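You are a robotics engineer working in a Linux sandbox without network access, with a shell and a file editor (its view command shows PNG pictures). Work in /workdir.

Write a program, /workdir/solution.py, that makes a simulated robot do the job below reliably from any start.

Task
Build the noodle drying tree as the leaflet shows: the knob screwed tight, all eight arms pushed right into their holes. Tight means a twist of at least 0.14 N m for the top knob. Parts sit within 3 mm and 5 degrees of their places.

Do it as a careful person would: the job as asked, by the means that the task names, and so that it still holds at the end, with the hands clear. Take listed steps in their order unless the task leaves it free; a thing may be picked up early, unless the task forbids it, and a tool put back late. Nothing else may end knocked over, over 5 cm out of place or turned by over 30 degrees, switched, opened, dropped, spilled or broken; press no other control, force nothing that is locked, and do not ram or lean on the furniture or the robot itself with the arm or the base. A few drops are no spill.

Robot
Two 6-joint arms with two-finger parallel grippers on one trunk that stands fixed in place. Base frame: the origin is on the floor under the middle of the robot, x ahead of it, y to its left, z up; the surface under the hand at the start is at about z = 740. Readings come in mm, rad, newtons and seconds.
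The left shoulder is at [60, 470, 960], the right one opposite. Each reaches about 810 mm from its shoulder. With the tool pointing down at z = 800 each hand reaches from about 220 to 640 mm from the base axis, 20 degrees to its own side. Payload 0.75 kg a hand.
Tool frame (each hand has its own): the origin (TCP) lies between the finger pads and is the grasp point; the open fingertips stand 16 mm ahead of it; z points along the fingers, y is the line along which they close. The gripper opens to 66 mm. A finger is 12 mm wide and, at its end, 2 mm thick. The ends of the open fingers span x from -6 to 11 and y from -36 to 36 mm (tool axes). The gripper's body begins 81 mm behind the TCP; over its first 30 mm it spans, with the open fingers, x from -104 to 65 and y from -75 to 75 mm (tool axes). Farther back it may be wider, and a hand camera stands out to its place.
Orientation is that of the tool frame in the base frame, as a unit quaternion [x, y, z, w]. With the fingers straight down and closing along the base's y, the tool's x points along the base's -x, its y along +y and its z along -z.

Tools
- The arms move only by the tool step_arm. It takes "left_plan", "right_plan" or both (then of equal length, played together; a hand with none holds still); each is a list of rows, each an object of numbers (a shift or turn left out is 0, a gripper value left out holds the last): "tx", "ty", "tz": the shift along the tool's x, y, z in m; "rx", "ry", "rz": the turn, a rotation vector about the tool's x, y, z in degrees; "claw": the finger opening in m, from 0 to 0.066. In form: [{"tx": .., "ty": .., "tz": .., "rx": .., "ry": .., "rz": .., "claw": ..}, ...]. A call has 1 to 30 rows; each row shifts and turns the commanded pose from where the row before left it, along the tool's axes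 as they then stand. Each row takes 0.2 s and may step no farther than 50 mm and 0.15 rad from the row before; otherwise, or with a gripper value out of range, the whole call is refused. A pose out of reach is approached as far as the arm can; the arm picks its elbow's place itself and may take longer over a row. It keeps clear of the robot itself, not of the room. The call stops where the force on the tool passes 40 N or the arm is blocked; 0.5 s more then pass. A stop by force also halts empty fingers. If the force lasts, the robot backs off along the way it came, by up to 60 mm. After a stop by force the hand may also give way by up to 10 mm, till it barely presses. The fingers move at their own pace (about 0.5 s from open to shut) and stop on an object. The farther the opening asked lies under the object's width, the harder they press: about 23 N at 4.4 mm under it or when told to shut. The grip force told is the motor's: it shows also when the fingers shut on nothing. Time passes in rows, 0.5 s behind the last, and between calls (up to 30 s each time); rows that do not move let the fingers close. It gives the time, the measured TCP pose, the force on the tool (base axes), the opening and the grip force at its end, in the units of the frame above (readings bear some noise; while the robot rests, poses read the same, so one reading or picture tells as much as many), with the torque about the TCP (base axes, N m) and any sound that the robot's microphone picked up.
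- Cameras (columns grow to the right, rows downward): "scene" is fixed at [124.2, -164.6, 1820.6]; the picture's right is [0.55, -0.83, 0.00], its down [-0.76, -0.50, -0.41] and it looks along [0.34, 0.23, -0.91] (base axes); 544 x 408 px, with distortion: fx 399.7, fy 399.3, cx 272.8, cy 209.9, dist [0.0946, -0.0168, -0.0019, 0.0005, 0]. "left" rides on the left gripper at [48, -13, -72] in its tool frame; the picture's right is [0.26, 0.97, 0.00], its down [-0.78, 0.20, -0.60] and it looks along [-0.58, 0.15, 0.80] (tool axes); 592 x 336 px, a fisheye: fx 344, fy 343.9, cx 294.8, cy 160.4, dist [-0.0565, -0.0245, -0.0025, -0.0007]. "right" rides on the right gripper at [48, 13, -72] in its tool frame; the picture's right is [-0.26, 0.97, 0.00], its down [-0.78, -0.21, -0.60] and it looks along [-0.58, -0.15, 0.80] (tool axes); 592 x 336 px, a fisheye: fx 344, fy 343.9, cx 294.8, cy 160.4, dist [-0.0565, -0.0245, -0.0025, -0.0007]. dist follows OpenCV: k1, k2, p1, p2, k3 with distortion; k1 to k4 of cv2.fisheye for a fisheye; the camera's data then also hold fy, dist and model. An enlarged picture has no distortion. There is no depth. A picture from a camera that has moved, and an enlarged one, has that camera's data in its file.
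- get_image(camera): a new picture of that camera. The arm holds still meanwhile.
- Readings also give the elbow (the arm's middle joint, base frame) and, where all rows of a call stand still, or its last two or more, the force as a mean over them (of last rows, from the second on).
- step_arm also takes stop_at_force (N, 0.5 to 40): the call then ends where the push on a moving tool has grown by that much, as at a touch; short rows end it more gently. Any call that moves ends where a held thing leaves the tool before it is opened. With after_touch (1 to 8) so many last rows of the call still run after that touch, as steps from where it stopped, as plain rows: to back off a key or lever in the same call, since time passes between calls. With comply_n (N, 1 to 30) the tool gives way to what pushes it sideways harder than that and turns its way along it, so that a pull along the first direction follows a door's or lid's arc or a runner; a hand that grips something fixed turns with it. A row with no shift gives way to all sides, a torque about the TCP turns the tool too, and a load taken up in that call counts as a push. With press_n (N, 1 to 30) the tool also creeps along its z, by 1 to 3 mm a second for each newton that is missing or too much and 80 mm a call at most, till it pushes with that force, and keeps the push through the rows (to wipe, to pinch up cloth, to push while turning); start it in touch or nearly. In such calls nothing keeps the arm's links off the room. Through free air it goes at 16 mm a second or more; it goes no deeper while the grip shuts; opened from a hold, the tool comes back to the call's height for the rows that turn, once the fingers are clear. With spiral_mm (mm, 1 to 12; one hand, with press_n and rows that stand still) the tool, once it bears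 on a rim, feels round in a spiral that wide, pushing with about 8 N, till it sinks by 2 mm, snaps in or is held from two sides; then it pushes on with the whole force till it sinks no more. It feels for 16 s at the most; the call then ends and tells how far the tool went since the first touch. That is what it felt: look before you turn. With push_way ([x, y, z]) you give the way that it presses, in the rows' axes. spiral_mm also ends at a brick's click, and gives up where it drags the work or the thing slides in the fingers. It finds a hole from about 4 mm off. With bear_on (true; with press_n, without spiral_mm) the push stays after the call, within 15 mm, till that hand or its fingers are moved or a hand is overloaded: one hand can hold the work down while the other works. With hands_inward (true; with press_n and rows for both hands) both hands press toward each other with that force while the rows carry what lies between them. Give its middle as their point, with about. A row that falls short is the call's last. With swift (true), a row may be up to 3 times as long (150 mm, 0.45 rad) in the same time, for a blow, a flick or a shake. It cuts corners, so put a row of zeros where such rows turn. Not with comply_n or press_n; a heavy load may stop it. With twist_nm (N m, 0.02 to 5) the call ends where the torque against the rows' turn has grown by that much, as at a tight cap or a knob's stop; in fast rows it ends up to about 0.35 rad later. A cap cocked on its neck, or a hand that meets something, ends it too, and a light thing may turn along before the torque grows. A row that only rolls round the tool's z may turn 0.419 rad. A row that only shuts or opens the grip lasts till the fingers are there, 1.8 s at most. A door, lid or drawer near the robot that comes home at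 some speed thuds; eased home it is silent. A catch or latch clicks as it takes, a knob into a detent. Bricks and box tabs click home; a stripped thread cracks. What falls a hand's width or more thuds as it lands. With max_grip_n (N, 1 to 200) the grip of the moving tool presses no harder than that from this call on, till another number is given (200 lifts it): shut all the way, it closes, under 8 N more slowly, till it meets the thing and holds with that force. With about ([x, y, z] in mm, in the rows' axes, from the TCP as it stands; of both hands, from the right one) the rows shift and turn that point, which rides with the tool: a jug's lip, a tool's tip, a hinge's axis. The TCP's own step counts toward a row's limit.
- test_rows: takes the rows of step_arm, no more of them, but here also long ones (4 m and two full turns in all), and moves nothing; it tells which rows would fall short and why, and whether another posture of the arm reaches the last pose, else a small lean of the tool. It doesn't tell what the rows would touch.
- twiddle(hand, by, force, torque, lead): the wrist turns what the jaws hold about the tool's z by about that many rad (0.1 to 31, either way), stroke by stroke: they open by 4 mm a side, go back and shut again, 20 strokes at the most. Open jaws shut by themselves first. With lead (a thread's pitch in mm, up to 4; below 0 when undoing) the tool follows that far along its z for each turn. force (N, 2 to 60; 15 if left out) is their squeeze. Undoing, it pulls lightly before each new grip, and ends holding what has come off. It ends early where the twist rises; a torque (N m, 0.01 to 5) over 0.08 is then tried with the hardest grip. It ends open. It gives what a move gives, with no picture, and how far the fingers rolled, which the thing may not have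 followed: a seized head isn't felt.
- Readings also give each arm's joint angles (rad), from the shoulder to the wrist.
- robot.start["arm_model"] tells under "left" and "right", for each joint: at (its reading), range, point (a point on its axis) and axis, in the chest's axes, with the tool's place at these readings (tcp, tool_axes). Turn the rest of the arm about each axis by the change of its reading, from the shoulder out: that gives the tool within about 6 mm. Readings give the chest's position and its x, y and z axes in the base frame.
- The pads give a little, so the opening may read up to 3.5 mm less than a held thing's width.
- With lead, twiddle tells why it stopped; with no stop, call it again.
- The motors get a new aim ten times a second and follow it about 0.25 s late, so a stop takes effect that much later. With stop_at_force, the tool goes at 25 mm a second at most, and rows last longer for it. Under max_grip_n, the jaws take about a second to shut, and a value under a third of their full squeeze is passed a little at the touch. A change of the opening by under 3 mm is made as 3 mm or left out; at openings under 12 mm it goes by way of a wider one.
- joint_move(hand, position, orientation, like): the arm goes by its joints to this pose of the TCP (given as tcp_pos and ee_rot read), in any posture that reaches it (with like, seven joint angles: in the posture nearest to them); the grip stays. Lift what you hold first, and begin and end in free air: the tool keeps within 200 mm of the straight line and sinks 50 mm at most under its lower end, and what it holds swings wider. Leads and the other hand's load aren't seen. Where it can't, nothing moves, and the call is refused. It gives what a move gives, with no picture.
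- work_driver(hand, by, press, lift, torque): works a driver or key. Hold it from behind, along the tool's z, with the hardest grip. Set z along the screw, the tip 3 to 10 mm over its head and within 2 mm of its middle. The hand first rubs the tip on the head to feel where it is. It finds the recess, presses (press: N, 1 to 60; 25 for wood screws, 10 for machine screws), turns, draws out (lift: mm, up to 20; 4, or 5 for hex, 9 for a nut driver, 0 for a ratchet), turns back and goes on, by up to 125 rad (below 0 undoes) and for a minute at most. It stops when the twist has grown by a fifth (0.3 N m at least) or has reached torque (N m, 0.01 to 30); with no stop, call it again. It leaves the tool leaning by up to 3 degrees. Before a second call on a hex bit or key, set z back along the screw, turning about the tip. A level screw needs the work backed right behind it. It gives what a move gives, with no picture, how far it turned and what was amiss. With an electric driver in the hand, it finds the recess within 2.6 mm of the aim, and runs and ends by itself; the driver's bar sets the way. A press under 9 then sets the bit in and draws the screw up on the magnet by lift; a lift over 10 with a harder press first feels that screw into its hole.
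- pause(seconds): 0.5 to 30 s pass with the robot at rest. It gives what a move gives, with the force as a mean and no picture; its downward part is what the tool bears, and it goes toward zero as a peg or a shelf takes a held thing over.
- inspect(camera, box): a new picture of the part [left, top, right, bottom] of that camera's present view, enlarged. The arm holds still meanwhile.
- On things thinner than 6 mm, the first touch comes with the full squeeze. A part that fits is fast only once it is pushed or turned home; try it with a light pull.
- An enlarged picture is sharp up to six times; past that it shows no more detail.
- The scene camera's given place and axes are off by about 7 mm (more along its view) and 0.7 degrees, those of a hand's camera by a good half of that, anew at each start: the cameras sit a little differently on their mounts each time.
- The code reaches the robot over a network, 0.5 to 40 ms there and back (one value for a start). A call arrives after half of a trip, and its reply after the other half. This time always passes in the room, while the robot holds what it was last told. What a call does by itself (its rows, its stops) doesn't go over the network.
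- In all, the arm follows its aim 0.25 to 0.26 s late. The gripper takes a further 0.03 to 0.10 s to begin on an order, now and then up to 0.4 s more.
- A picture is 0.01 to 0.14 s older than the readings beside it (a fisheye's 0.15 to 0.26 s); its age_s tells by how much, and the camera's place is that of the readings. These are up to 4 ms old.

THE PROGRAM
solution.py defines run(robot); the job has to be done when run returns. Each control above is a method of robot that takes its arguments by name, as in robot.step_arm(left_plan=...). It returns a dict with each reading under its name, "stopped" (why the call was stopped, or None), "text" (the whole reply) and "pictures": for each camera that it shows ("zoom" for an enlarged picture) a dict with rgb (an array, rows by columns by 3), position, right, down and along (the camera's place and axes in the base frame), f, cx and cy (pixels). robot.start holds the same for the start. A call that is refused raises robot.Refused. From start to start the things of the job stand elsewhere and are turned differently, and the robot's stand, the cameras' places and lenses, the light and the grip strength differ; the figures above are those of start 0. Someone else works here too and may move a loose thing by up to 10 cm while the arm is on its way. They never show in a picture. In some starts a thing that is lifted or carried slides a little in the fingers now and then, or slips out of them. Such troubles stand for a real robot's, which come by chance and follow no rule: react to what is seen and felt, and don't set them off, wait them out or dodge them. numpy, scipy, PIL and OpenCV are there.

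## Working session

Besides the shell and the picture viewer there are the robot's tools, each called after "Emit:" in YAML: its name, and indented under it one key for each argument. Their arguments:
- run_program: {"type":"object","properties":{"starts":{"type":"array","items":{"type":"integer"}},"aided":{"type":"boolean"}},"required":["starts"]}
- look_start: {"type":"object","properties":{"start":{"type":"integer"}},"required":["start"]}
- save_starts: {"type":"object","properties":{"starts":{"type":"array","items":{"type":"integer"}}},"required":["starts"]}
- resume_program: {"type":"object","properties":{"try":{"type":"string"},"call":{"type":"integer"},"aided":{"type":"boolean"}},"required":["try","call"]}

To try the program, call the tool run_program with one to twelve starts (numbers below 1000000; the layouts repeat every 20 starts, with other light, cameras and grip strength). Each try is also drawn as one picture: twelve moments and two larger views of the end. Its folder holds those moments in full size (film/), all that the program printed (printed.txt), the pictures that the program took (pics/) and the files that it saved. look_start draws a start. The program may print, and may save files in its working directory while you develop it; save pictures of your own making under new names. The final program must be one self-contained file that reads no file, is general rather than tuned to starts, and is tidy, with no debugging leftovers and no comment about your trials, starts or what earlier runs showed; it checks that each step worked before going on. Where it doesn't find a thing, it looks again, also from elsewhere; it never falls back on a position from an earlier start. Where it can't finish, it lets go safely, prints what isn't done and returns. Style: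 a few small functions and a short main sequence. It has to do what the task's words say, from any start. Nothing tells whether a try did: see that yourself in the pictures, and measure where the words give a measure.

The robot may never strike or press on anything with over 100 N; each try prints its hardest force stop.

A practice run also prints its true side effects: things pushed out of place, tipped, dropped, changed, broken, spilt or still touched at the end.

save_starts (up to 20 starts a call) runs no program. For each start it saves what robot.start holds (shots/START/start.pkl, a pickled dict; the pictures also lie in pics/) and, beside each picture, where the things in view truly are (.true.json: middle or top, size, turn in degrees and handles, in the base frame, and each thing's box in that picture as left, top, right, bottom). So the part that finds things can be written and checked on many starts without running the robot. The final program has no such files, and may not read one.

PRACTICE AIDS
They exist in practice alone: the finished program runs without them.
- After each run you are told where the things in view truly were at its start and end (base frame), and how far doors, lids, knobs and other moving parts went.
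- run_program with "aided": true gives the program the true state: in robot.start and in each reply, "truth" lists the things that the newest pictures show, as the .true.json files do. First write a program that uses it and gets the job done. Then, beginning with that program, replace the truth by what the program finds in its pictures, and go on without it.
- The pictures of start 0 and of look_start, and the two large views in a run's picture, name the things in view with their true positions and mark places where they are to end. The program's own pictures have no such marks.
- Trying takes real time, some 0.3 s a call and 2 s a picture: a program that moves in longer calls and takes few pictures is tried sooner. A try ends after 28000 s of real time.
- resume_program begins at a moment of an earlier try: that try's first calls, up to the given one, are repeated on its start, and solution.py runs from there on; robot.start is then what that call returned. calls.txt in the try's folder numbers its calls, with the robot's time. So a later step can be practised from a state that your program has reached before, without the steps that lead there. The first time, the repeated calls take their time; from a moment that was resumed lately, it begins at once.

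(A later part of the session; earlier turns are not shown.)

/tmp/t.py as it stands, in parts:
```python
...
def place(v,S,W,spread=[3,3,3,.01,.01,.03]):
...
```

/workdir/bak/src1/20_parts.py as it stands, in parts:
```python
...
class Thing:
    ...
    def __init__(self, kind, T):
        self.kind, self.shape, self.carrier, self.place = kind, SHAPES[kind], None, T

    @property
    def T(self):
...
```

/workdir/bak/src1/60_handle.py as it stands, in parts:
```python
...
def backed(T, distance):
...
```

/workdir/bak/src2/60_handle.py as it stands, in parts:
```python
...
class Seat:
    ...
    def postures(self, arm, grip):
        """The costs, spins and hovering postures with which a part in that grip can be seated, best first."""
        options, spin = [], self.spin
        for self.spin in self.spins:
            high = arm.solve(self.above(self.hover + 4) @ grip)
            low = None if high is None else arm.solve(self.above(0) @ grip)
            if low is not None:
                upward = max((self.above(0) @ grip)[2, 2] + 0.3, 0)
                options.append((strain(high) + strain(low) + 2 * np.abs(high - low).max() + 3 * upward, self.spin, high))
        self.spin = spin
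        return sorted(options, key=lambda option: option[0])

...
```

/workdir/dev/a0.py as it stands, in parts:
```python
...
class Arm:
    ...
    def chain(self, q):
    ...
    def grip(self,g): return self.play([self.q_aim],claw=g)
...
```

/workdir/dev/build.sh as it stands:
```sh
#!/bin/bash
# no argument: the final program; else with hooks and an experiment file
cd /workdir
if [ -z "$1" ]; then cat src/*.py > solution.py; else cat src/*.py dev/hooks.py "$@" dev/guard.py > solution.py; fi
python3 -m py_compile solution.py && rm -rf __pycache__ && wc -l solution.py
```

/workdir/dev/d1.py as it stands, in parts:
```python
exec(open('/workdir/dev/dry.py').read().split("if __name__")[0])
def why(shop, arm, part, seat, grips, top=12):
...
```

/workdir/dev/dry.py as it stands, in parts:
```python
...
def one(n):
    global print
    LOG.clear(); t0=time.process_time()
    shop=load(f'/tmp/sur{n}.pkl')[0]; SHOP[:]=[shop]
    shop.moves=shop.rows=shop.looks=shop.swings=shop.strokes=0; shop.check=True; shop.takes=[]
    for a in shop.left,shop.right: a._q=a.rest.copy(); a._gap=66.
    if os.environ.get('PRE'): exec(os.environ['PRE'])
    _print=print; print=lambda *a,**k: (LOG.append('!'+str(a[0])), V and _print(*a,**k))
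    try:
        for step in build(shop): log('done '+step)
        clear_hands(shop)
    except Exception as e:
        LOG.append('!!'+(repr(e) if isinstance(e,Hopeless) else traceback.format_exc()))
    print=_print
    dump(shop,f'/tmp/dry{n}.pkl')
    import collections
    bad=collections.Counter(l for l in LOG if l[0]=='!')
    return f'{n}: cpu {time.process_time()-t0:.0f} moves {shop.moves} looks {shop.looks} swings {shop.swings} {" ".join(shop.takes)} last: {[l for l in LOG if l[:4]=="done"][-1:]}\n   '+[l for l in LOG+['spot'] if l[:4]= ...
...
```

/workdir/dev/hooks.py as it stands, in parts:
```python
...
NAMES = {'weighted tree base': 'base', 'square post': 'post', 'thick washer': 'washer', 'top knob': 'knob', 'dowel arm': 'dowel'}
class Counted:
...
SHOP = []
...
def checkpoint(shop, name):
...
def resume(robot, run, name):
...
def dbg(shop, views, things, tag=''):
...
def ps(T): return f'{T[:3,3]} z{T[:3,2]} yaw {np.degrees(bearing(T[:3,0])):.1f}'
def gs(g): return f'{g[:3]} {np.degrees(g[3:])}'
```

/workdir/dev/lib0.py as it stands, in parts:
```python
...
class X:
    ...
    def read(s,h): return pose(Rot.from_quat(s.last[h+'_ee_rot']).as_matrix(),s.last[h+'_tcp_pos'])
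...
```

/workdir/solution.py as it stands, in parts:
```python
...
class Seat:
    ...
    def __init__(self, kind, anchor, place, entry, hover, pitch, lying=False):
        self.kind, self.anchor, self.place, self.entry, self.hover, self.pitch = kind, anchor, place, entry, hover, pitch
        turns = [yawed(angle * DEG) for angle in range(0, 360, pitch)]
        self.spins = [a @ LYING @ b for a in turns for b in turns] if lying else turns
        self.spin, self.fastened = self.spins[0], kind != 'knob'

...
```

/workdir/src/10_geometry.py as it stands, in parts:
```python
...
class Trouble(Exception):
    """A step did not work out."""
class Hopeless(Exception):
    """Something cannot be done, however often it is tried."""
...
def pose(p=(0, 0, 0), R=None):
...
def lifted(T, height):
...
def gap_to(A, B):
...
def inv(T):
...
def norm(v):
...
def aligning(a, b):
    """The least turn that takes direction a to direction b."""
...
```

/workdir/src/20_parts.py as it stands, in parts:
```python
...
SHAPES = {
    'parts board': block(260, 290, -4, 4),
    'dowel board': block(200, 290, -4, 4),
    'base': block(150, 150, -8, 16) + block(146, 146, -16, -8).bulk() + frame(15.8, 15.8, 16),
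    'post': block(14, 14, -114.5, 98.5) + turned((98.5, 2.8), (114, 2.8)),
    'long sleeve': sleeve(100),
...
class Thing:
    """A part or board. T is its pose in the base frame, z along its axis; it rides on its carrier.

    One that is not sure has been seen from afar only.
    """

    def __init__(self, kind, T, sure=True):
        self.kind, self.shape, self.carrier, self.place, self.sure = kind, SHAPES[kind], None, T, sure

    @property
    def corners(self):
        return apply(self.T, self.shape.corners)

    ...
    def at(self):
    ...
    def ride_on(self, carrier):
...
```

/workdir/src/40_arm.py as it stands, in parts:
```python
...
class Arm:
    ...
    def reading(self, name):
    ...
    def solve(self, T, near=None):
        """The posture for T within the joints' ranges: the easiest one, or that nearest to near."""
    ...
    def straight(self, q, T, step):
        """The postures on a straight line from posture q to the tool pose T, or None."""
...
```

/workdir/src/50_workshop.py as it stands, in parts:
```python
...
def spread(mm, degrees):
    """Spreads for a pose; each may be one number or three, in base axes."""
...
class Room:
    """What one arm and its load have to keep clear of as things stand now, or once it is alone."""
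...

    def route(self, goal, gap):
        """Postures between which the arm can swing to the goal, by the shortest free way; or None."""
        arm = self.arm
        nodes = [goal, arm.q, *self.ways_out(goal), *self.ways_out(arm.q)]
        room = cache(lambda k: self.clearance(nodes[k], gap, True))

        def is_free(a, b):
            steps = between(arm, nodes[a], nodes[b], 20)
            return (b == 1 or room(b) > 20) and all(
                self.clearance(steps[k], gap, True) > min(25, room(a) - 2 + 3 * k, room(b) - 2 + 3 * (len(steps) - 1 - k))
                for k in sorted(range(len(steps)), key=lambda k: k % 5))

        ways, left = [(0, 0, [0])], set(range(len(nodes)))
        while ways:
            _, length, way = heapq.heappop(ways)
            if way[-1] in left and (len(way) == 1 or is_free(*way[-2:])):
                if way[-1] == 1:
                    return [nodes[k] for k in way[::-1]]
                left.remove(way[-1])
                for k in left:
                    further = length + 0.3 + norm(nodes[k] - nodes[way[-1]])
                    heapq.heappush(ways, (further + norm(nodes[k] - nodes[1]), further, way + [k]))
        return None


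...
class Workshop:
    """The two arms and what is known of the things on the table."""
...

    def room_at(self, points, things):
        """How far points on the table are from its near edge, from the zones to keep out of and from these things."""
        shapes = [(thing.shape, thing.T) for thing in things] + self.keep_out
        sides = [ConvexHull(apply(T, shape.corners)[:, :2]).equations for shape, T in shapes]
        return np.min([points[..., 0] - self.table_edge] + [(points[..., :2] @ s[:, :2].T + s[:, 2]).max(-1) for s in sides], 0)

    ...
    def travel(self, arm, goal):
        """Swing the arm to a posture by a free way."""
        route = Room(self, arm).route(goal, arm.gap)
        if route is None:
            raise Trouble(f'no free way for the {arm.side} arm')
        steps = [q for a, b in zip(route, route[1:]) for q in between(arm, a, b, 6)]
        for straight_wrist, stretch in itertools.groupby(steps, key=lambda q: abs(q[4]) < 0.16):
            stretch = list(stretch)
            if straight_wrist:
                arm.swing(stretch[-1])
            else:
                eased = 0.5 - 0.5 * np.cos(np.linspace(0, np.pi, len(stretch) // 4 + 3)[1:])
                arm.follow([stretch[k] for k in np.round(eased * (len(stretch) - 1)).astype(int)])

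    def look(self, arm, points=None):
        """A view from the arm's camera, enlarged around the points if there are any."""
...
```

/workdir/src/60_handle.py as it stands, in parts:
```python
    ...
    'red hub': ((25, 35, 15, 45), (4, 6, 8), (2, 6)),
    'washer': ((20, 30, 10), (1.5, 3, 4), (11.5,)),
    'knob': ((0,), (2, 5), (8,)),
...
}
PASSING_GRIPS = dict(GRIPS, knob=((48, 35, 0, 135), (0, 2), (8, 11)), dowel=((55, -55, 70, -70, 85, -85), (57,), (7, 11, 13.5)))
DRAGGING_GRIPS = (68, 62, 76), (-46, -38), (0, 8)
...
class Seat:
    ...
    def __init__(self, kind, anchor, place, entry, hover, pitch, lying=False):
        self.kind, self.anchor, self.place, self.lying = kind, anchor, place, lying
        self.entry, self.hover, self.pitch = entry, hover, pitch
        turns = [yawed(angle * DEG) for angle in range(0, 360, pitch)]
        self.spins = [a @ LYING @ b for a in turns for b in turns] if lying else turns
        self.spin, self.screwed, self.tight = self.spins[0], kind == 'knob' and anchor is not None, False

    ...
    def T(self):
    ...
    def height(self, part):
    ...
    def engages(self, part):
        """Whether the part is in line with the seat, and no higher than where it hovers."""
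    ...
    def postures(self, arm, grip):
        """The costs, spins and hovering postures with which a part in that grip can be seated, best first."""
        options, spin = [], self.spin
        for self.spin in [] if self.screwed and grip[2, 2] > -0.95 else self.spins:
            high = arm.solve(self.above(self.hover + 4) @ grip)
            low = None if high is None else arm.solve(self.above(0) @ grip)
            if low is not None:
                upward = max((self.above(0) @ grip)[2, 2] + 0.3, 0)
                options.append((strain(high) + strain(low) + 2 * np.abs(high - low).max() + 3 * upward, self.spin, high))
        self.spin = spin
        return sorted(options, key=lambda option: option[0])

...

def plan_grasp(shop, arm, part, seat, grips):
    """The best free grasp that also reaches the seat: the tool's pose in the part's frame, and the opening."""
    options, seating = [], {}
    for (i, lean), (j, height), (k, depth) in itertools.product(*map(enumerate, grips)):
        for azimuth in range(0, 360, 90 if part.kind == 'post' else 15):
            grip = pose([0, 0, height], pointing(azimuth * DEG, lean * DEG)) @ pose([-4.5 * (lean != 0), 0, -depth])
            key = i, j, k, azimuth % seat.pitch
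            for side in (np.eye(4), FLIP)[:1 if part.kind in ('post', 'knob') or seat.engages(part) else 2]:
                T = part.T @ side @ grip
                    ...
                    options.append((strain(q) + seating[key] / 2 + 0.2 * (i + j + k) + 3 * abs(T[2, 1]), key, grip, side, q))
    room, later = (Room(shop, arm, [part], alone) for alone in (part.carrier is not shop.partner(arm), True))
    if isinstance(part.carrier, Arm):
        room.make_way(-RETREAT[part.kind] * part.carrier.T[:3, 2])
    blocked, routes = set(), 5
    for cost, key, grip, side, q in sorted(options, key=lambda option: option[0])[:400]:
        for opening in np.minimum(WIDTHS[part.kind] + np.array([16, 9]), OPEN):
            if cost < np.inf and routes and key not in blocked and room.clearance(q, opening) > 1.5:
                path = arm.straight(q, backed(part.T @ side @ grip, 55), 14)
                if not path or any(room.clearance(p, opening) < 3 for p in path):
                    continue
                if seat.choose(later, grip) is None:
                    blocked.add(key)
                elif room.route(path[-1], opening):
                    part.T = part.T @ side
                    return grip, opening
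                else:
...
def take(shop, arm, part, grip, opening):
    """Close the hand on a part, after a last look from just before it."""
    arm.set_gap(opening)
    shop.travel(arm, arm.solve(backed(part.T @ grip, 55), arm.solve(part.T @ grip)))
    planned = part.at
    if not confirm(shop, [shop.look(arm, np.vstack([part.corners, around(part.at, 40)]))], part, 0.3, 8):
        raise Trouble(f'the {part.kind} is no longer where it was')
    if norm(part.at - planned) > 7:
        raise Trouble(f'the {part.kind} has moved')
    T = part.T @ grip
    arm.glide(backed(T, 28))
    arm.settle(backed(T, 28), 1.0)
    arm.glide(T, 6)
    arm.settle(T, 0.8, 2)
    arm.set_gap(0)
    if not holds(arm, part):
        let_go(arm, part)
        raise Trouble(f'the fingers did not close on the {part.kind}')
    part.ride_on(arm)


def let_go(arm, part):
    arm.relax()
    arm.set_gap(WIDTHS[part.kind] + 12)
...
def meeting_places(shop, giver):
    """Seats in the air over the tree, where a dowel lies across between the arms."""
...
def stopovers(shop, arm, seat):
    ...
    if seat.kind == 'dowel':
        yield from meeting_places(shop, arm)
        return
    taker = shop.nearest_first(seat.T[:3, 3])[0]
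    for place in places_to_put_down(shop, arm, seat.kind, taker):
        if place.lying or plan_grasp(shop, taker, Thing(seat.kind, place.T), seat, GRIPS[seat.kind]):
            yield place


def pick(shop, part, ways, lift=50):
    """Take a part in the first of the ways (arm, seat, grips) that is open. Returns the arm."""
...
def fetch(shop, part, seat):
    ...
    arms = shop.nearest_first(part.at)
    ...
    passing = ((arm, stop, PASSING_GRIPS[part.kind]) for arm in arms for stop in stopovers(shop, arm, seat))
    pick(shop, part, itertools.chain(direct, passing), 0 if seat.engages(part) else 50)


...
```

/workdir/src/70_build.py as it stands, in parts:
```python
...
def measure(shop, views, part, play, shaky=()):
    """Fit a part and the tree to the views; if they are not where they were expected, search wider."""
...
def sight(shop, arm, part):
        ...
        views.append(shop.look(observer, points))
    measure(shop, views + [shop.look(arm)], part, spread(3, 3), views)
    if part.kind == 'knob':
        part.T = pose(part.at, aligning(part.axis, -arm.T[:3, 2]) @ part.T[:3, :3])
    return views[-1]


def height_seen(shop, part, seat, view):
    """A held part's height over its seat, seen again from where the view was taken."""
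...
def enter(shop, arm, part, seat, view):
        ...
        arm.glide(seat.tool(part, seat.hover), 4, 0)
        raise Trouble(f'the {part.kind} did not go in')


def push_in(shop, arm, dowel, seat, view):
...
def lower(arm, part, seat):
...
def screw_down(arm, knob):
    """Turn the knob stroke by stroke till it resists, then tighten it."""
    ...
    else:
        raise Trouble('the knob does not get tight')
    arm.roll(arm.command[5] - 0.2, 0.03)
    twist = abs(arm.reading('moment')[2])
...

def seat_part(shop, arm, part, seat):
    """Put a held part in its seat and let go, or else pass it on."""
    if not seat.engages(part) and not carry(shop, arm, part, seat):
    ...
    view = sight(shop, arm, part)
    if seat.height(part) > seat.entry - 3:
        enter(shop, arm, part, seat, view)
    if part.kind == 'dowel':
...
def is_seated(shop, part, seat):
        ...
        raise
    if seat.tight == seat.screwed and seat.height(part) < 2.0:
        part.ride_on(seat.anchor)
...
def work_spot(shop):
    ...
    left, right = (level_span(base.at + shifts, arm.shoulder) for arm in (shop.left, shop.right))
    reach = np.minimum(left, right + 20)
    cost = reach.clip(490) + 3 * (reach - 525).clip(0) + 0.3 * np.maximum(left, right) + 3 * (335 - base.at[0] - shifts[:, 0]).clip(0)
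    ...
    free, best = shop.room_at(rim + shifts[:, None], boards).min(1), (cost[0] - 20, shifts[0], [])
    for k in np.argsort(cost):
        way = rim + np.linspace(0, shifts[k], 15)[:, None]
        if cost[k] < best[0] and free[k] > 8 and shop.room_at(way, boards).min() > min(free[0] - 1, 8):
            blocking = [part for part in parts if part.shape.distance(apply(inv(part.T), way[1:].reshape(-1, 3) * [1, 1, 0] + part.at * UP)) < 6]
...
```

View /tmp/a.png

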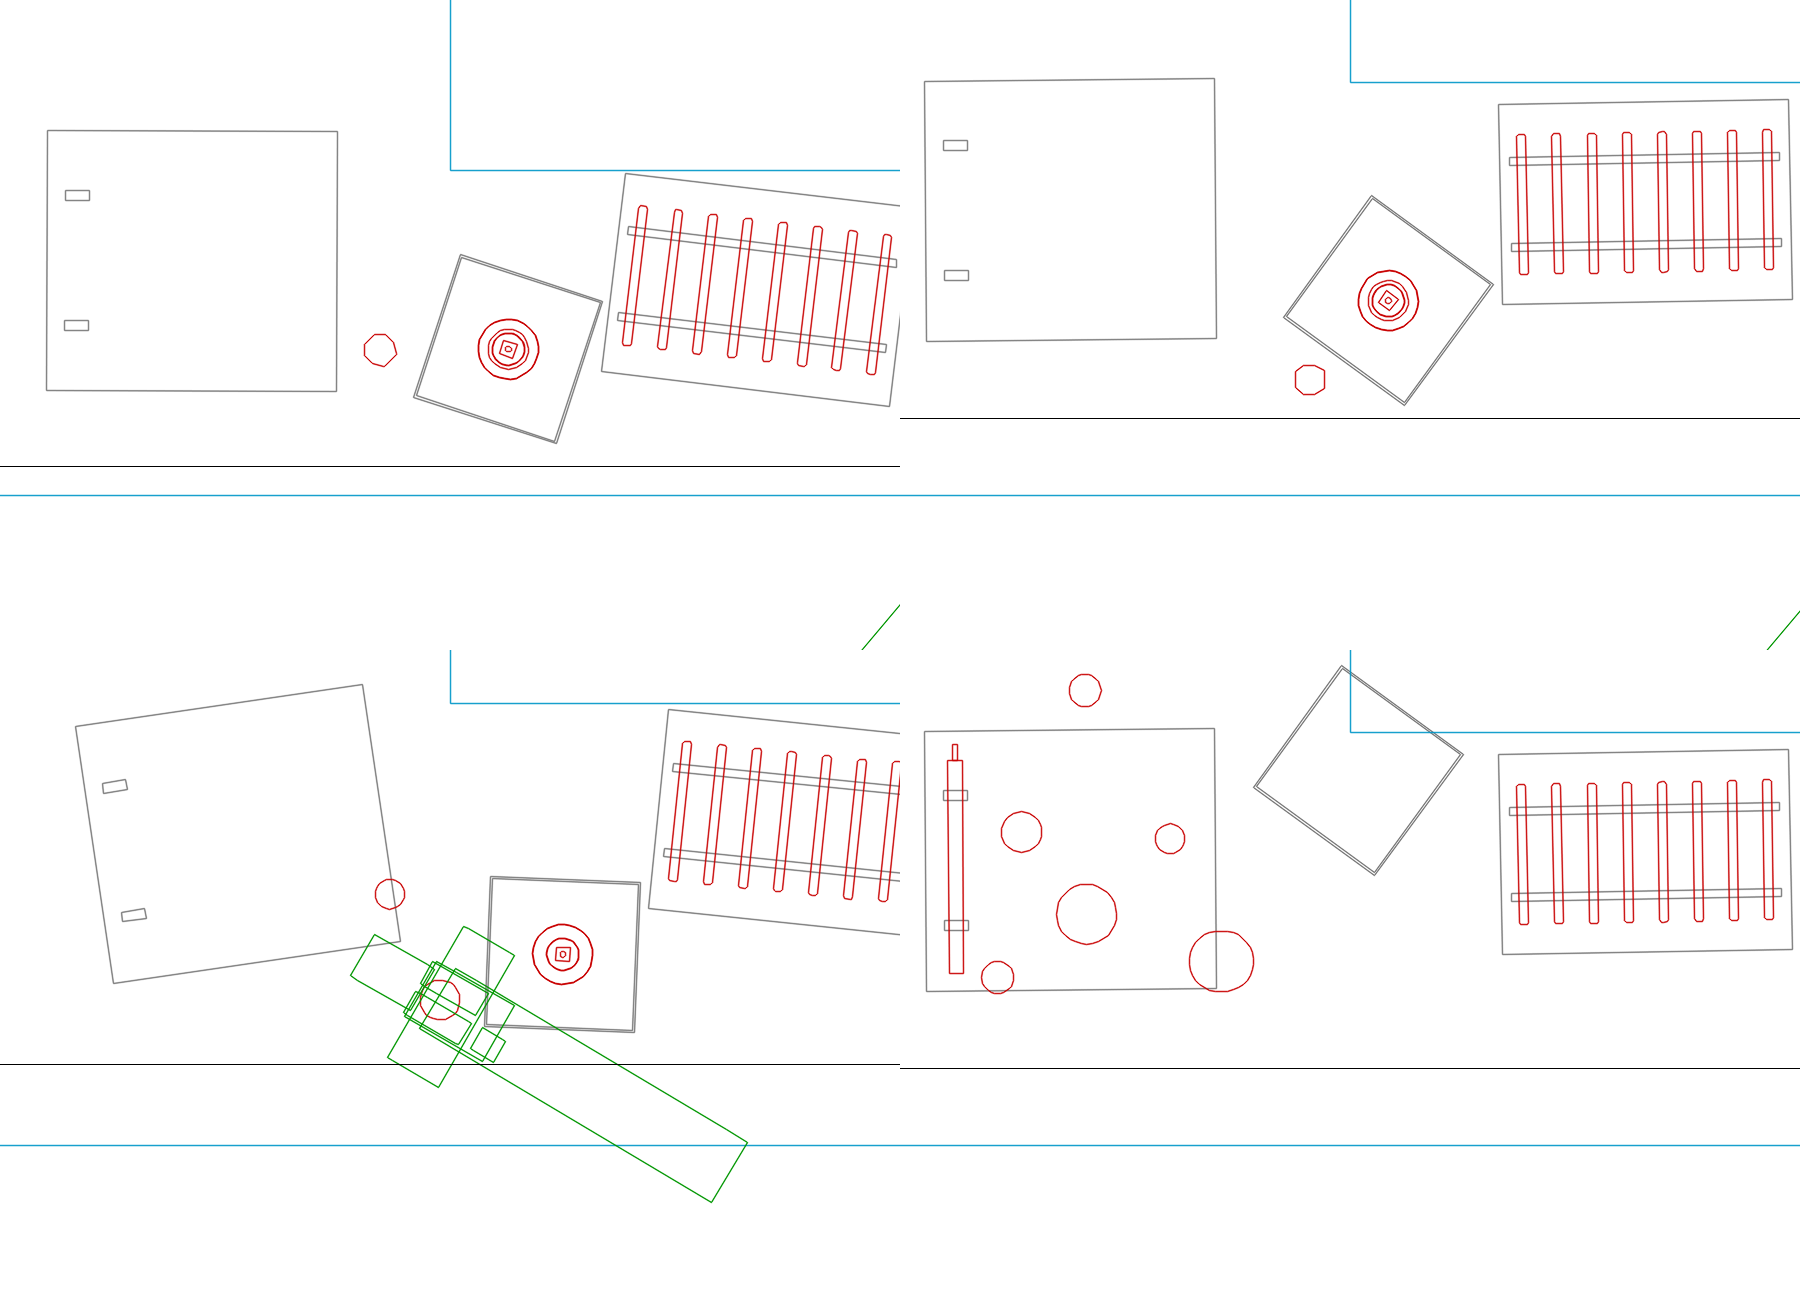

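```bash
cd /workdir && python3 - <<'EOF'
p='/workdir/src/50_workshop.py'
s=open(p).read()
s=s.replace("    def route(self, goal, gap):","    def route(self, goal, gap, margin=25):")
s=s.replace("(b == 1 or room(b) > 20)","(b == 1 or room(b) > 0.8 * margin)").replace("> min(25, room(a)","> min(margin, room(a)")
s=s.replace("        route = Room(self, arm).route(goal, arm.gap)\n","        room = Room(self, arm)\n        route = room.route(goal, arm.gap) or room.route(goal, arm.gap, 12) or room.route(goal, arm.gap, 3)\n")
s=s.replace('''    def room_at(self, points, things):
        """How far points on the table are from its near edge, from the zones to keep out of and from these things."""''','''    def room_at(self, points, things, overhang=0):
        """How far points on the table are from its near edge, from the zones to keep out of and from these things."""''')
s=s.replace("[points[..., 0] - self.table_edge]","[points[..., 0] + overhang - self.table_edge]")
open(p,'w').write(s)

p='/workdir/src/20_parts.py'
s=open(p).read()
s=s.replace('''    One that is not sure has been seen from afar only.
''','''    One that is not sure has been seen from afar only; one that has entered is started in its seat.
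''')
s=s.replace('''        self.kind, self.shape, self.carrier, self.place, self.sure = kind, SHAPES[kind], None, T, sure
''','''        self.kind, self.shape, self.carrier, self.place = kind, SHAPES[kind], None, T
        self.sure, self.entered = sure, False
''')
open(p,'w').write(s)

p='/workdir/src/60_handle.py'
s=open(p).read()
s=s.replace("self.spin, self.screwed, self.tight = self.spins[0], kind == 'knob' and anchor is not None, False","self.spin, self.fastened = self.spins[0], kind != 'knob'")
s=s.replace("for self.spin in [] if self.screwed and grip[2, 2] > -0.95 else self.spins:","for self.spin in self.spins:")
s=s.replace("'washer': ((20, 30, 10),","'washer': ((20, 30, 10, 38),")
s=s.replace("knob=((48, 35, 0, 135), (0, 2), (8, 11))","knob=((48, 35, 60, 135), (0, 2), (8, 11))")
s=s.replace('''        yield from meeting_places(shop, arm)
        return
''','''        yield from meeting_places(shop, arm)
        return
    if seat.kind == 'knob':
        yield seat
''')
s=s.replace('''    pick(shop, part, itertools.chain(direct, passing), 0 if seat.engages(part) else 50)''','''    if seat.engages(part):
        pick(shop, part, direct, lift=0)
    else:
        pick(shop, part, itertools.chain(direct, passing))''')
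s=s.replace('''    part.ride_on(arm)


def let_go''','''    part.ride_on(arm)
    part.place[1, 3] = 0


def let_go''')
open(p,'w').write(s)

p='/workdir/src/70_build.py'
s=open(p).read()
s=s.replace('''    measure(shop, views + [shop.look(arm)], part, spread(3, 3), views)
    if part.kind == 'knob':
        part.T = pose(part.at, aligning(part.axis, -arm.T[:3, 2]) @ part.T[:3, :3])
''','''    measure(shop, views + [shop.look(arm)], part, spread(3, 0 if part.kind == 'knob' else 3), views)
''')
s=s.replace('''        raise Trouble(f'the {part.kind} did not go in')
''','''        raise Trouble(f'the {part.kind} did not go in')
    part.entered = True
''')
s=s.replace("    if seat.height(part) > seat.entry - 3:\n","    if not part.entered or seat.height(part) > seat.entry + 1:\n")
s=s.replace('''    else:
        raise Trouble('the knob does not get tight')''','''    else:
        knob.entered = False
        raise Trouble('the knob does not get tight')''')
s=s.replace('''    if part.kind == 'knob':
        screw_down(arm, part)
        seat.tight = True
    elif part.kind != 'dowel':
        lower(arm, part, seat)
''','''    if part.kind == 'knob' and part.axis @ arm.T[:3, 2] < -0.95:
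        screw_down(arm, part)
        seat.fastened = True
    elif part.kind not in ('knob', 'dowel'):
        lower(arm, part, seat)
''')
s=s.replace("if seat.tight == seat.screwed and seat.height(part) < 2.0:","if seat.fastened and seat.height(part) < 2.0:")
s=s.replace('''    """Put a held part in its seat and let go, or else pass it on."""''','''    """Put a held part in its seat and let go, or else pass it on. A knob held aslant is only started on the stud."""''')
old=s[s.index("    reach = np.minimum(left, right + 20)"):s.index("    for k in np.argsort(cost):")]
new='''    reach, near = np.minimum(left, right + 10), base.at[0] + shifts[:, 0]
    overhang = (shop.table_edge + 8 - rim[:, 0].min() - shifts[:, 0]).clip(0)
    cost = reach.clip(490) + 3 * (reach - 525).clip(0) + 0.3 * np.maximum(left, right) + 2 * (left - 630).clip(0) + 1.5 * overhang
    cost += 3 * (max(335, shop.table_edge + 75) - near).clip(0) + 30 - shop.room_at(rim + shifts[:, None], parts, 99).min(1).clip(0, 30)
    free, best = shop.room_at(rim + shifts[:, None], boards, 45).min(1), (cost[0] - 20, shifts[0], [])
'''
s=s.replace(old,new)
s=s.replace("shop.room_at(way, boards).min()","shop.room_at(way, boards, 45).min()")
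open(p,'w').write(s)
p='/workdir/dev/dry.py'
s=open(p).read()
s=s.replace("    if os.environ.get('PRE')","    for t in shop.things: t.entered=False\n    if n==17: shop['washer'].T=lifted(shop['washer'].T,7.7)\n    if os.environ.get('PRE')")
open(p,'w').write(s)
EOF
STOP=1 timeout 570 python3 dev/dry.py 1 2 5 7 8 16 17 19 0 12 18 9
```

```text
1: cpu 51 moves 420 looks 143 swings 22 lpo lkn lpo llo lda lsh lre lwa lkn rdo ldo rdo rdo ldo rdo rdo rdo ldo rdo rdo last: ['done last check of the arms']
   spot [557.31 122.4  755.86] -> [377.31 122.4  755.86] L 471 R 672 ['knob']
2: cpu 47 moves 395 looks 141 swings 12 lpo rpo llo lda lsh lre lwa lkn rkn rdo rdo ldo rdo rdo rdo rdo rdo rdo last: ['done last check of the arms']
   spot [470.81 -38.35 756.34] -> [340.81 -48.35 756.34] L 590 R 507 []
5: cpu 47 moves 395 looks 141 swings 12 lpo rpo llo lda lsh lre lwa lkn rkn rdo rdo ldo rdo rdo rdo rdo rdo rdo last: ['done last check of the arms']
   spot [491.06 -71.56 755.97] -> [381.06 -71.56 755.97] L 630 R 512 []
7: cpu 49 moves 391 looks 141 swings 8 lpo rpo llo lda lsh lre lwa lkn rkn rdo rdo ldo rdo rdo rdo rdo rdo rdo last: ['done last check of the arms']
   spot [579.3   -8.3  755.59] -> [359.3  -48.3  755.59] L 599 R 517 []
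8: cpu 55 moves 403 looks 145 swings 10 lpo rpo llo lda lsh lre lwa rwa lkn rkn rdo rdo rdo rdo rdo ldo rdo rdo rdo last: ['done last check of the arms']
   spot [495.72 -92.82 755.99] -> [365.72 -82.82 755.99] L 632 R 493 []
16: cpu 59 moves 177 looks 63 swings 10 lpo lpo llo lda lsh lre lwa lkn last: ['done washer']
   spot [501.33  38.27 755.77] -> [391.33  58.27 755.77] L 528 R 624 []
   1x !Trying again: no hand can take the knob.
   1x !  at mount>fetch>pick
   1x !!Hopeless('stop')
17: cpu 46 moves 400 looks 138 swings 16 lpo lpo llo lda lsh lre lwa lkn rdo ldo rdo rdo ldo rdo rdo rdo ldo rdo rdo last: ['done last check of the arms']
   spot [517.64  74.41 755.73] -> [417.64  84.41 755.73] L 526 R 660 []
19: cpu 49 moves 398 looks 141 swings 14 lpo rpo llo lda lsh lre lwa lkn rkn rdo rdo ldo rdo rdo rdo rdo rdo rdo last: ['done last check of the arms']
   spot [441.43 -40.32 755.98] -> [341.43 -50.32 755.98] L 592 R 505 []
   1x !clear left 0.3 in ['pick', 'take', 'take', 'glide']
0: cpu 47 moves 394 looks 137 swings 16 lpo lpo llo lda lsh lre lwa lkn rdo rdo ldo rdo rdo rdo ldo rdo rdo rdo last: ['done last check of the arms']
   spot [563.55  56.31 755.92] -> [413.55  86.31 755.92] L 522 R 659 []
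12: cpu 49 moves 394 looks 137 swings 18 lpo lpo llo lda lsh lre lwa lkn rdo rdo rdo ldo rdo rdo rdo ldo rdo rdo last: ['done last check of the arms']
   spot [589.58  33.93 756.18] -> [369.58  53.93 756.18] L 519 R 609 []
18: cpu 147 moves 387 looks 136 swings 16 lpo lpo llo lda lsh lre lwa lkn rdo rdo ldo rdo rdo rdo rdo rdo rdo last: ['done last check of the arms']
   spot [480.78  32.28 755.73] -> [370.78  52.28 755.73] L 521 R 608 []
9: cpu 48 moves 384 looks 136 swings 14 lpo lpo llo lda lsh lre lwa lkn rdo rdo rdo rdo rdo rdo ldo rdo rdo last: ['done last check of the arms']
   spot [480.02  17.22 755.81] -> [340.02  27.22 755.81] L 524 R 571 []
```

```bash
cd /workdir && python3 - <<'EOF'
p='/workdir/src/60_handle.py'
s=open(p).read()
s=s.replace("path = arm.straight(q, backed(part.T @ side @ grip, 55), 14)","path = arm.straight(q, backed(part.T @ side @ grip, run_up(part)), 14)")
s=s.replace("arm.solve(backed(part.T @ grip, 55), arm.solve(part.T @ grip))","arm.solve(backed(part.T @ grip, run_up(part)), arm.solve(part.T @ grip))")
s=s.replace("backed(T, 28)","backed(T, 26)")
s=s.replace("def plan_grasp(",'''def run_up(part):
    """From how far the hand comes up to a part. There is little reach to spare over the stud."""
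    return 27 if part.kind == 'knob' and part.entered else 55


def plan_grasp(''')
open(p,'w').write(s)
EOF
cat > dev/z1.py <<'EOF'

# ======== logging of a whole run
def _now(shop): return f'[{shop.robot.n} t{shop.left.readings["time_s"]:.0f} c{time.process_time():.0f}]'
def _truth(shop, kinds, near=None):
    out = ''
    for t in shop.robot.last_truth or []:
        k = NAMES.get(t['name'], t['name'])
        if k in kinds and (near is None or k != 'dowel' or norm(np.array(t['centre']) - near) < 30):
            out += f" | TRUE {k} {t['centre']} y{t['yaw']} t{t['tilt']} {t['foot_top_z']}"
    return out
def _wrap(name, before=None, after=None):
    f = globals()[name]
    def g(*a, **k):
        if before: before(*a, **k)
        r = f(*a, **k)
        if after: after(r, *a, **k)
        return r
    globals()[name] = g
_wrap('take', lambda shop, arm, part, grip, op: print(_now(shop), f'take {part.kind} {arm.side} lean {np.degrees(np.arccos(-grip[2,2])):.0f} h {grip[2,3]:.0f} open {op:.0f} at {part.at}'),
      lambda r, shop, arm, part, grip, op: print(f'     gap {arm.gap} miss {gs(gap_to(part.place, inv(grip)))}'))
_wrap('locate', None, lambda r, shop, part: print(_now(shop), 'locate', part.kind, ps(r.T) if r else None, _truth(shop, [part.kind], part.at)))
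_wrap('locate_base', None, lambda r, shop: print(_now(shop), 'base', ps(shop['base'].T), _truth(shop, ['base'])))
_wrap('work_spot', None, lambda r, shop: print('     spot', r[0], [t.kind for t in r[1]]))
_wrap('sweep', lambda shop, c: print(_now(shop), 'sweep', c))
_wrap('put_down', lambda shop, arm, part, seats: print(_now(shop), 'put down', part.kind))
_wrap('screw_down', None, lambda r, arm, knob: print('     screwed', arm.reading('moment'), arm.T[:3, 3]))
_wrap('height_seen', None, lambda r, shop, part, seat, view: print(_now(shop), f'  height {r:.1f} off {(inv(seat.T) @ part.T)[:2, 3]} F {part.carrier.reading("ft_force")}', _truth(shop, [part.kind], part.at)))
_wrap('is_seated', None, lambda r, shop, part, seat: print(_now(shop), 'seated', part.kind, r, (inv(seat.T) @ part.T)[:3, 3], _truth(shop, [part.kind, 'post'], part.at)))
_wrap('recover', lambda shop, *a: print('     at', '>'.join(f.name for f in traceback.extract_tb(sys.exc_info()[2])[1:] if f.name != 'g')))
import sys
_refine = Workshop.refine
def refine(shop, views, loose, shaky=(), reach=6.0):
    before = {t: t.T for t in loose}
    r = _refine(shop, views, loose, shaky, reach)
    caller = [f.name for f in traceback.extract_stack() if f.name not in ('g', 'refine')]
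    if caller[-1] == 'measure' or caller[-2] in ('take', 'locate', 'locate_base'):
        ts = list(loose); ts = [ts[0]] + ts[1:][-1:]
        print('       fit', caller[-2], ' | '.join(f'{t.kind} {r[t]:.2f} d {gs(gap_to(before[t], t.T))}' for t in ts))
        dbg(shop, views, list(loose), '_' + caller[-2])
    return r
Workshop.refine = refine
_persist = persist
RESUME = None
def persist(shop, step, *seat, **k):
    shop.step_no = getattr(shop, 'step_no', 0) + 1
    if shop.step_no <= getattr(shop, 'skip', 0): return
    _persist(shop, step, *seat, **k)
    if step is survey: print('survey', [(t.kind, t.at.round().tolist()) for t in shop.things if t.kind != 'dowel'], 'edge', shop.table_edge)
    checkpoint(shop, shop.step_no)
    if shop.step_no >= STOP_AFTER: raise Hopeless('enough')
STOP_AFTER = 99
_Workshop_init = Workshop.__init__
def _init(self, robot):
    if RESUME:
        old = resume(robot, *RESUME); self.__dict__ = old.__dict__; self.skip, self.step_no = old.step_no, 0
    else: _Workshop_init(self, Counted(robot))
    SHOP[:] = [self]
Workshop.__init__ = _init
EOF
STOP=1 timeout 570 python3 dev/dry.py 16; dev/build.sh dev/z1.py
```

```text
16: cpu 82 moves 407 looks 143 swings 16 lpo lpo llo lda lsh lre lwa lkn lkn rdo rdo ldo rdo rdo rdo ldo rdo rdo ldo rdo last: ['done last check of the arms']
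   spot [501.33  38.27 755.77] -> [391.33  58.27 755.77] L 528 R 624 []
1893 solution.py
```

Emit:
run_program:
  starts: [4,7]
  aided: true

```text
start 4: the program crashed; ended at 560 s after 288 calls; force stops 0; side effects: none; picture: runs/031_start4/film.png
truly, at the start (base frame, mm): weighted tree base middle [475.0, 81.0, 756.0], turned -72.0 degrees; square post middle [438.0, 475.0, 765.0], turned -90.0 degrees; long sleeve middle [534.0, 373.0, 798.0], turned 19.0 degrees; dark hub middle [347.0, 398.0, 760.0], turned -56.0 degrees; short sleeve middle [603.0, 213.0, 760.0], turned -155.0 degrees; red hub middle [347.0, 259.0, 760.0], turned -84.0 degrees; thick washer middle [457.0, 528.0, 744.0], turned 23.0 degrees; dowel arm middle [478.0, -88.0, 762.0], turned 1.0 degrees; dowel arm middle [479.0, -123.0, 762.0], turned 1.0 degrees; dowel arm middle [479.0, -158.0, 762.0], turned 1.0 degrees; dowel arm middle [480.0, -193.0, 762.0], turned 1.0 degrees; dowel arm middle [481.0, -228.0, 762.0], turned 1.0 degrees; dowel arm middle [481.0, -263.0, 762.0], turned 1.0 degrees; dowel arm middle [482.0, -298.0, 762.0], turned 1.0 degrees; dowel arm middle [482.0, -333.0, 762.0], turned 1.0 degrees; top knob middle [487.0, 323.0, 762.0], turned -6.0 degrees
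truly, at the end (base frame, mm): weighted tree base middle [333.0, 58.0, 756.0], turned -67.0 degrees; square post middle [333.0, 58.0, 863.0], turned -157.0 degrees; long sleeve middle [534.0, 373.0, 798.0], turned 19.0 degrees; dark hub middle [347.0, 398.0, 760.0], turned -56.0 degrees; short sleeve middle [603.0, 213.0, 760.0], turned -155.0 degrees; red hub middle [347.0, 259.0, 760.0], turned -84.0 degrees; thick washer middle [457.0, 528.0, 744.0], turned 23.0 degrees; dowel arm middle [478.0, -88.0, 762.0], turned 1.0 degrees; dowel arm middle [479.0, -123.0, 762.0], turned 1.0 degrees; dowel arm middle [479.0, -158.0, 762.0], turned 1.0 degrees; dowel arm middle [480.0, -193.0, 762.0], turned 1.0 degrees; dowel arm middle [481.0, -228.0, 762.0], turned 1.0 degrees; dowel arm middle [481.0, -263.0, 762.0], turned 1.0 degrees; dowel arm middle [482.0, -298.0, 762.0], turned 1.0 degrees; dowel arm middle [482.0, -333.0, 762.0], turned 1.0 degrees; top knob middle [487.0, 323.0, 762.0], turned -6.0 degrees
.0]
     spot [-140  -20    0] []
[198 t409 c47] take post left lean 68 h -42 open 30 at [482.08  83.73 861.89]
       fit take post 0.77 d [-4.24  3.19 -1.84] [-0.96 -0.99 -0.04]
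     gap 12.9 miss [-0.48  0.   -0.2 ] [0.25 0.06 0.34]
       fit locate_base base 0.86 d [ 1.59 -3.17 -3.47] [-0.85 -0.62  4.73]
[223 t455 c49] base [338.11  60.1  753.19] z[-0.  0.  1.] yaw 23.3  | TRUE base [333.0, 58.0, 756.0] y-67.0 t0 [740.0, 772.0]
     spot [0 0 0] []
CHECKPOINT 3 at call 223 t=455 cpu=49
[232 t473 c51] locate long sleeve None  | TRUE long sleeve [534.0, 373.0, 798.0] y19.0 t0 [748.0, 848.0]
[232 t473 c51] sweep [384.   0. 740.]
[251 t502 c55] sweep [384. 320. 740.]
[269 t528 c59] sweep [ 384. -320.  740.]
CHECKPOINT crash at call 288 t=560 cpu=64
Traceback (most recent call last):
  File "solution.py", line 1890, in run
    try: _run(robot)
         ~~~~^^^^^^^
  File "solution.py", line 1747, in run
    for step in build(shop):
                ~~~~~^^^^^^
  File "solution.py", line 1724, in build
    persist(shop, mount, stack_seat(shop, kind))
    ~~~~~~~^^^^^^^^^^^^^^^^^^^^^^^^^^^^^^^^^^^^^
  File "solution.py", line 1876, in persist
    _persist(shop, step, *seat, **k)
    ~~~~~~~~^^^^^^^^^^^^^^^^^^^^^^^^
  File "solution.py", line 1708, in persist
    if step(shop, *seat):
       ~~~~^^^^^^^^^^^^^
  File "solution.py", line 1632, in mount
    fetch(shop, find(shop, seat.kind), seat)
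                ~~~~^^^^^^^^^^^^^^^^^
  File "solution.py", line 1136, in find
    if part := known():
               ~~~~~^^
  File "solution.py", line 1126, in known
    return locate(shop, parts[0]) if parts else None
           ~~~~~~^^^^^^^^^^^^^^^^
  File "solution.py", line 1844, in g
    r = f(*a, **k)
  File "solution.py", line 1112, in locate
    seen = spot(shop, views, part.kind, [part.T, *guesses(shop, views, part.kind, part.at, 30)], 0.42)
                                        ^^^^^^^^^^^^^^^^^^^^^^^^^^^^^^^^^^^^^^^^^^^^^^^^^^^^^^^
  File "solution.py", line 992, in guesses
    plan = Plan(views, centre - rim, centre + rim, z + np.median(points[:, 2]), 2.5, known)
  File "solution.py", line 469, in __init__
    self.colours /= self.cover[..., None] + 1e-6
                    ~~~~~~~~~~^^^^^^^^^^^
TypeError: 'int' object is not subscriptable

start 7: the program ran to its end; ended at 666 s after 303 calls; force stops 0; side effects: hw tree post is still touched; picture: runs/031_start7/film.png
truly, at the start (base frame, mm): weighted tree base middle [572.0, -11.0, 756.0], turned 144.0 degrees; square post middle [487.0, 390.0, 765.0], turned -90.0 degrees; long sleeve middle [367.0, 349.0, 798.0], turned 87.0 degrees; dark hub middle [431.0, 260.0, 760.0], turned 168.0 degrees; short sleeve middle [654.0, 261.0, 760.0], turned 123.0 degrees; red hub middle [383.0, 126.0, 759.0], turned 163.0 degrees; thick washer middle [513.0, 324.0, 752.0], turned -22.0 degrees; dowel arm middle [488.0, -175.0, 762.0], turned 1.0 degrees; dowel arm middle [489.0, -210.0, 762.0], turned 1.0 degrees; dowel arm middle [490.0, -245.0, 762.0], turned 1.0 degrees; dowel arm middle [490.0, -280.0, 762.0], turned 1.0 degrees; dowel arm middle [491.0, -315.0, 762.0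], turned 1.0 degrees; dowel arm middle [491.0, -350.0, 762.0], turned 1.0 degrees; dowel arm middle [492.0, -385.0, 762.0], turned 1.0 degrees; dowel arm middle [492.0, -420.0, 762.0], turned 1.0 degrees; top knob middle [505.0, 176.0, 762.0], turned 38.0 degrees
truly, at the end (base frame, mm): weighted tree base middle [572.0, -11.0, 756.0], turned 144.0 degrees; square post middle [279.0, 657.0, 1042.0], turned -51.0 degrees; long sleeve middle [367.0, 349.0, 798.0], turned 87.0 degrees; dark hub middle [431.0, 260.0, 760.0], turned 168.0 degrees; short sleeve middle [654.0, 261.0, 760.0], turned 123.0 degrees; red hub middle [383.0, 126.0, 759.0], turned 163.0 degrees; thick washer middle [513.0, 324.0, 752.0], turned -22.0 degrees; dowel arm middle [488.0, -175.0, 762.0], turned 1.0 degrees; dowel arm middle [489.0, -210.0, 762.0], turned 1.0 degrees; dowel arm middle [490.0, -245.0, 762.0], turned 1.0 degrees; dowel arm middle [490.0, -280.0, 762.0], turned 1.0 degrees; dowel arm middle [491.0, -315.0, 762.0], turned 1.0 degrees; dowel arm middle [491.0, -350.0, 762.0], turned 1.0 degrees; dowel arm middle [492.0, -385.0, 762.0], turned 1.0 degrees; dowel arm middle [492.0, -420.0, 762.0], turned 1.0 degrees; top knob middle [505.0, 176.0, 762.0], turned 38.0 degrees
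0] y144.0 t0 [740.0, 772.0]
       fit locate post 0.72 d [-2.92  1.28  8.32] [-2.24  3.35 -0.24]
[250 t554 c45] locate post [489.33 395.35 773.65] z[ 1.  0. -0.] yaw -89.8  | TRUE post [487.0, 390.0, 765.0] y-90.0 t90 [758.0, 772.0]
[250 t554 c45] take post left lean 76 h -42 open 30 at [489.33 395.35 773.65]
       fit take post 0.92 d [ 2.6  -1.41 -8.35] [2.33 0.25 0.32]
Trying again: the post has moved.
     at mount>fetch>pick>take
       fit locate_base base 0.76 d [-0.   -0.01 -0.15] [ 0.29 -0.35 -0.02]
[259 t572 c45] base [580.33  -7.2  755.33] z[-0. -0.  1.] yaw 54.0  | TRUE base [572.0, -11.0, 756.0] y144.0 t0 [740.0, 772.0]
       fit locate post 0.72 d [-1.33  1.49  7.93] [-2.33  3.74 -0.29]
[264 t585 c46] locate post [490.61 395.43 773.23] z[ 1.  0. -0.] yaw -89.8  | TRUE post [487.0, 390.0, 765.0] y-90.0 t90 [758.0, 772.0]
[264 t585 c46] take post left lean 76 h -42 open 30 at [490.61 395.43 773.23]
       fit take post 0.92 d [ 1.7  -1.52 -8.04] [2.35 0.25 0.34]
Trying again: the post has moved.
     at mount>fetch>pick>take
       fit locate_base base 0.76 d [-0.3   0.02  0.13] [ 0.3  -0.36 -0.03]
[273 t604 c46] base [580.04  -7.18 755.46] z[-0. -0.  1.] yaw 54.0  | TRUE base [572.0, -11.0, 756.0] y144.0 t0 [740.0, 772.0]
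       fit locate post 0.74 d [-1.46  1.22  6.33] [-1.83  2.77 -0.18]
[278 t616 c46] locate post [490.85 395.12 771.51] z[ 1.  0. -0.] yaw -89.6  | TRUE post [487.0, 390.0, 765.0] y-90.0 t90 [758.0, 772.0]
[278 t616 c47] take post left lean 76 h -42 open 30 at [490.85 395.12 771.51]
       fit take post 0.93 d [ 3.01 -1.29 -7.57] [1.9  0.33 0.27]
Trying again: the post has moved.
     at mount>fetch>pick>take
       fit locate_base base 0.75 d [ 0.1   0.05 -0.09] [ 0.29 -0.35  0.02]
[287 t635 c47] base [580.14  -7.13 755.37] z[-0. -0.  1.] yaw 54.0  | TRUE base [572.0, -11.0, 756.0] y144.0 t0 [740.0, 772.0]
       fit locate post 0.80 d [-1.51  1.07  3.71] [-2.26  1.61 -0.  ]
[292 t647 c47] locate post [492.34 394.89 767.66] z[ 1.01  0.01 -0.  ] yaw -88.8  | TRUE post [487.0, 390.0, 765.0] y-90.0 t90 [758.0, 772.0]
[292 t647 c47] take post left lean 76 h -39 open 30 at [492.34 394.89 767.66]
       fit take post 0.61 d [-1.57 -0.69 -5.74] [ 4.41 -1.88  0.51]
     gap 13.0 miss [1.05 0.   2.46] [ 0.16  0.11 -0.14]
Stopped: it did not work out in many tries. Not done: post, long sleeve, dark hub, short sleeve, red hub, washer, knob, arm, arm, arm, arm, arm, arm, arm, arm, last check of the arms.
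[302 t661 c48] put down post
```

```bash
cd /workdir && head -22 runs/031_start4/printed.txt | cut -c1-260; head -12 runs/031_start7/printed.txt | cut -c1-260; ls runs/031_start4/dbg runs/031_start7/dbg | head -40; sed -n 222,240p runs/031_start4/calls.txt | cut -c1-200
```

```text
[60 t115 c7] sweep [482.65 365.44 744.  ]
survey [('parts board', [438.0, 365.0, 744.0]), ('dowel board', [486.0, -236.0, 744.0]), ('base', [479.0, 85.0, 756.0]), ('post', [439.0, 480.0, 767.0]), ('red hub', [350.0, 264.0, 760.0]), ('dark hub', [349.0, 403.0, 760.0]), ('long sleeve', [537.0, 379.0, 80
CHECKPOINT 1 at call 80 t=155 cpu=38
       fit locate post 0.94 d [ 1.6   0.99 -2.51] [-1.87 -0.59  0.17]
[83 t189 c38] locate post [440.48 481.17 764.32] z[1. 0. 0.] yaw -89.8  | TRUE post [438.0, 475.0, 765.0] y-90.0 t90 [758.0, 772.0]
[83 t189 c39] take post left lean 68 h -39 open 30 at [440.48 481.17 764.32]
       fit take post 0.94 d [ 0.88 -0.4  -1.1 ] [ 1.52 -0.67 -0.07]
     gap 12.9 miss [-0.64  0.   -0.18] [-0.21 -0.33 -0.06]
       fit sight base 0.77 d [-0.52  0.43 -0.51] [ 0.28 -0.08 -0.18] | post 0.73 d [-1.33  2.25 -2.26] [ 0.3   0.18 -0.54]
       fit height_seen base 0.72 d [-1.74 -1.03  0.7 ] [0.11 0.03 0.45] | post 0.75 d [ 2.29 -0.64 -0.05] [1.57 1.71 0.27]
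[118 t251 c41]   height 21.6 off [ 4.9  -2.71] F [-8.5  5.2  9.8]  | TRUE post [477.0, 78.0, 884.0] y-162.0 t1 [770.0, 999.0]
Trying again: the post did not go in.
     at mount>seat_part>enter
       fit locate_base base 0.58 d [ 0.56 -0.22  0.36] [-0.56 -0.33 -0.24]
[125 t268 c42] base [477.69  84.37 756.52] z[-0.  0.  1.] yaw 18.5  | TRUE base [475.0, 81.0, 756.0] y-72.0 t0 [740.0, 772.0]
       fit sight base 0.81 d [ 1.29  1.3  -0.63] [ 0.31  0.01 -0.  ] | post 0.73 d [-1.75 -0.75  0.59] [ 0.57 -0.79  0.79]
       fit height_seen base 0.81 d [-1.64 -0.95  0.28] [ 0.07 -0.13  0.13] | post 0.59 d [-5.03 -2.59  0.71] [-3.8   6.49  7.24]
[151 t322 c44]   height 13.6 off [-4.4  -0.14] F [-7.5  4.4  4.9]  | TRUE post [474.0, 82.0, 875.0] y-162.0 t1 [760.0, 989.0]
       fit is_seated base 0.71 d [2.91 0.72 0.48] [-0.03  0.34 -0.17] | post 0.78 d [ 4.75  0.05 -1.67] [0.53 0.79 1.75]
[162 t347 c45] seated post False [ 0.89 -1.07  4.02]  | TRUE post [476.0, 81.0, 863.0] y-162.0 t0 [748.0, 977.0]
[162 t347 c45] take post left lean 68 h -42 open 30 at [481.85  84.03 867.16]
       fit take post 0.76 d [-3.83  2.84 -5.01] [-0.35 -0.71  0.5 ]
[59 t111 c7] sweep [535.25 279.07 744.  ]
survey [('parts board', [490.0, 279.0, 744.0]), ('dowel board', [498.0, -295.0, 744.0]), ('base', [580.0, -8.0, 755.0]), ('post', [491.0, 394.0, 765.0]), ('red hub', [389.0, 128.0, 759.0]), ('dark hub', [436.0, 263.0, 760.0]), ('long sleeve', [372.0, 352.0, 79
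CHECKPOINT 1 at call 79 t=152 cpu=34
       fit locate post 0.71 d [-1.25  1.29  8.6 ] [-4.45  4.12 -0.17]
[82 t181 c34] locate post [490.2  395.51 773.69] z[ 1.    0.   -0.07] yaw -137.9  | TRUE post [487.0, 390.0, 765.0] y-90.0 t90 [758.0, 772.0]
[82 t181 c34] take post left lean 76 h -42 open 30 at [490.2  395.51 773.69]
       fit take post 0.92 d [ 2.42 -1.71 -7.91] [ 2.63 -3.19  0.31]
Trying again: the post has moved.
     at mount>fetch>pick>take
       fit locate_base base 0.75 d [0.45 1.51 0.02] [ 0.28 -0.38  0.36]
[91 t199 c35] base [580.22  -6.96 755.44] z[-0. -0.  1.] yaw 54.0  | TRUE base [572.0, -11.0, 756.0] y144.0 t0 [740.0, 772.0]
       fit locate post 0.74 d [-1.96  1.51  7.07] [-2.06  3.62 -0.27]
runs/031_start4/dbg:
0083_0_locate.jpg
0087_0_take.jpg
0109_0_sight.jpg
0109_1_sight.jpg
0109_2_sight.jpg
0118_0_height_seen.jpg
0125_0_locate_base.jpg
0141_0_sight.jpg
0141_1_sight.jpg
0141_2_sight.jpg
0151_0_height_seen.jpg
0162_0_is_seated.jpg
0168_0_take.jpg
0184_0_sight.jpg
0184_1_sight.jpg
0184_2_sight.jpg
0195_0_is_seated.jpg
0198_0_locate_base.jpg
0204_0_take.jpg
0223_0_locate_base.jpg

runs/031_start7/dbg:
0082_0_locate.jpg
0086_0_take.jpg
0091_0_locate_base.jpg
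0096_0_locate.jpg
0100_0_take.jpg
0105_0_locate_base.jpg
0110_0_locate.jpg
0114_0_take.jpg
0119_0_locate_base.jpg
0124_0_locate.jpg
0128_0_take.jpg
0133_0_locate_base.jpg
0138_0_locate.jpg
0142_0_take.jpg
0147_0_locate_base.jpg
0152_0_locate.jpg
0156_0_take.jpg
222 455.3 s pause
223 455.3 s inspect
224 459.5 s step_arm
225 460.6 s pause
226 460.6 s inspect
227 464.4 s step_arm
228 465.4 s pause
229 465.4 s inspect
230 471.6 s step_arm
231 472.6 s pause
232 472.7 s inspect
233 480.5 s step_arm
234 481.9 s step_arm
235 482.9 s pause
236 482.9 s get_image
237 486.0 s step_arm
238 487.0 s pause
239 487.1 s get_image
240 489.5 s step_arm
```

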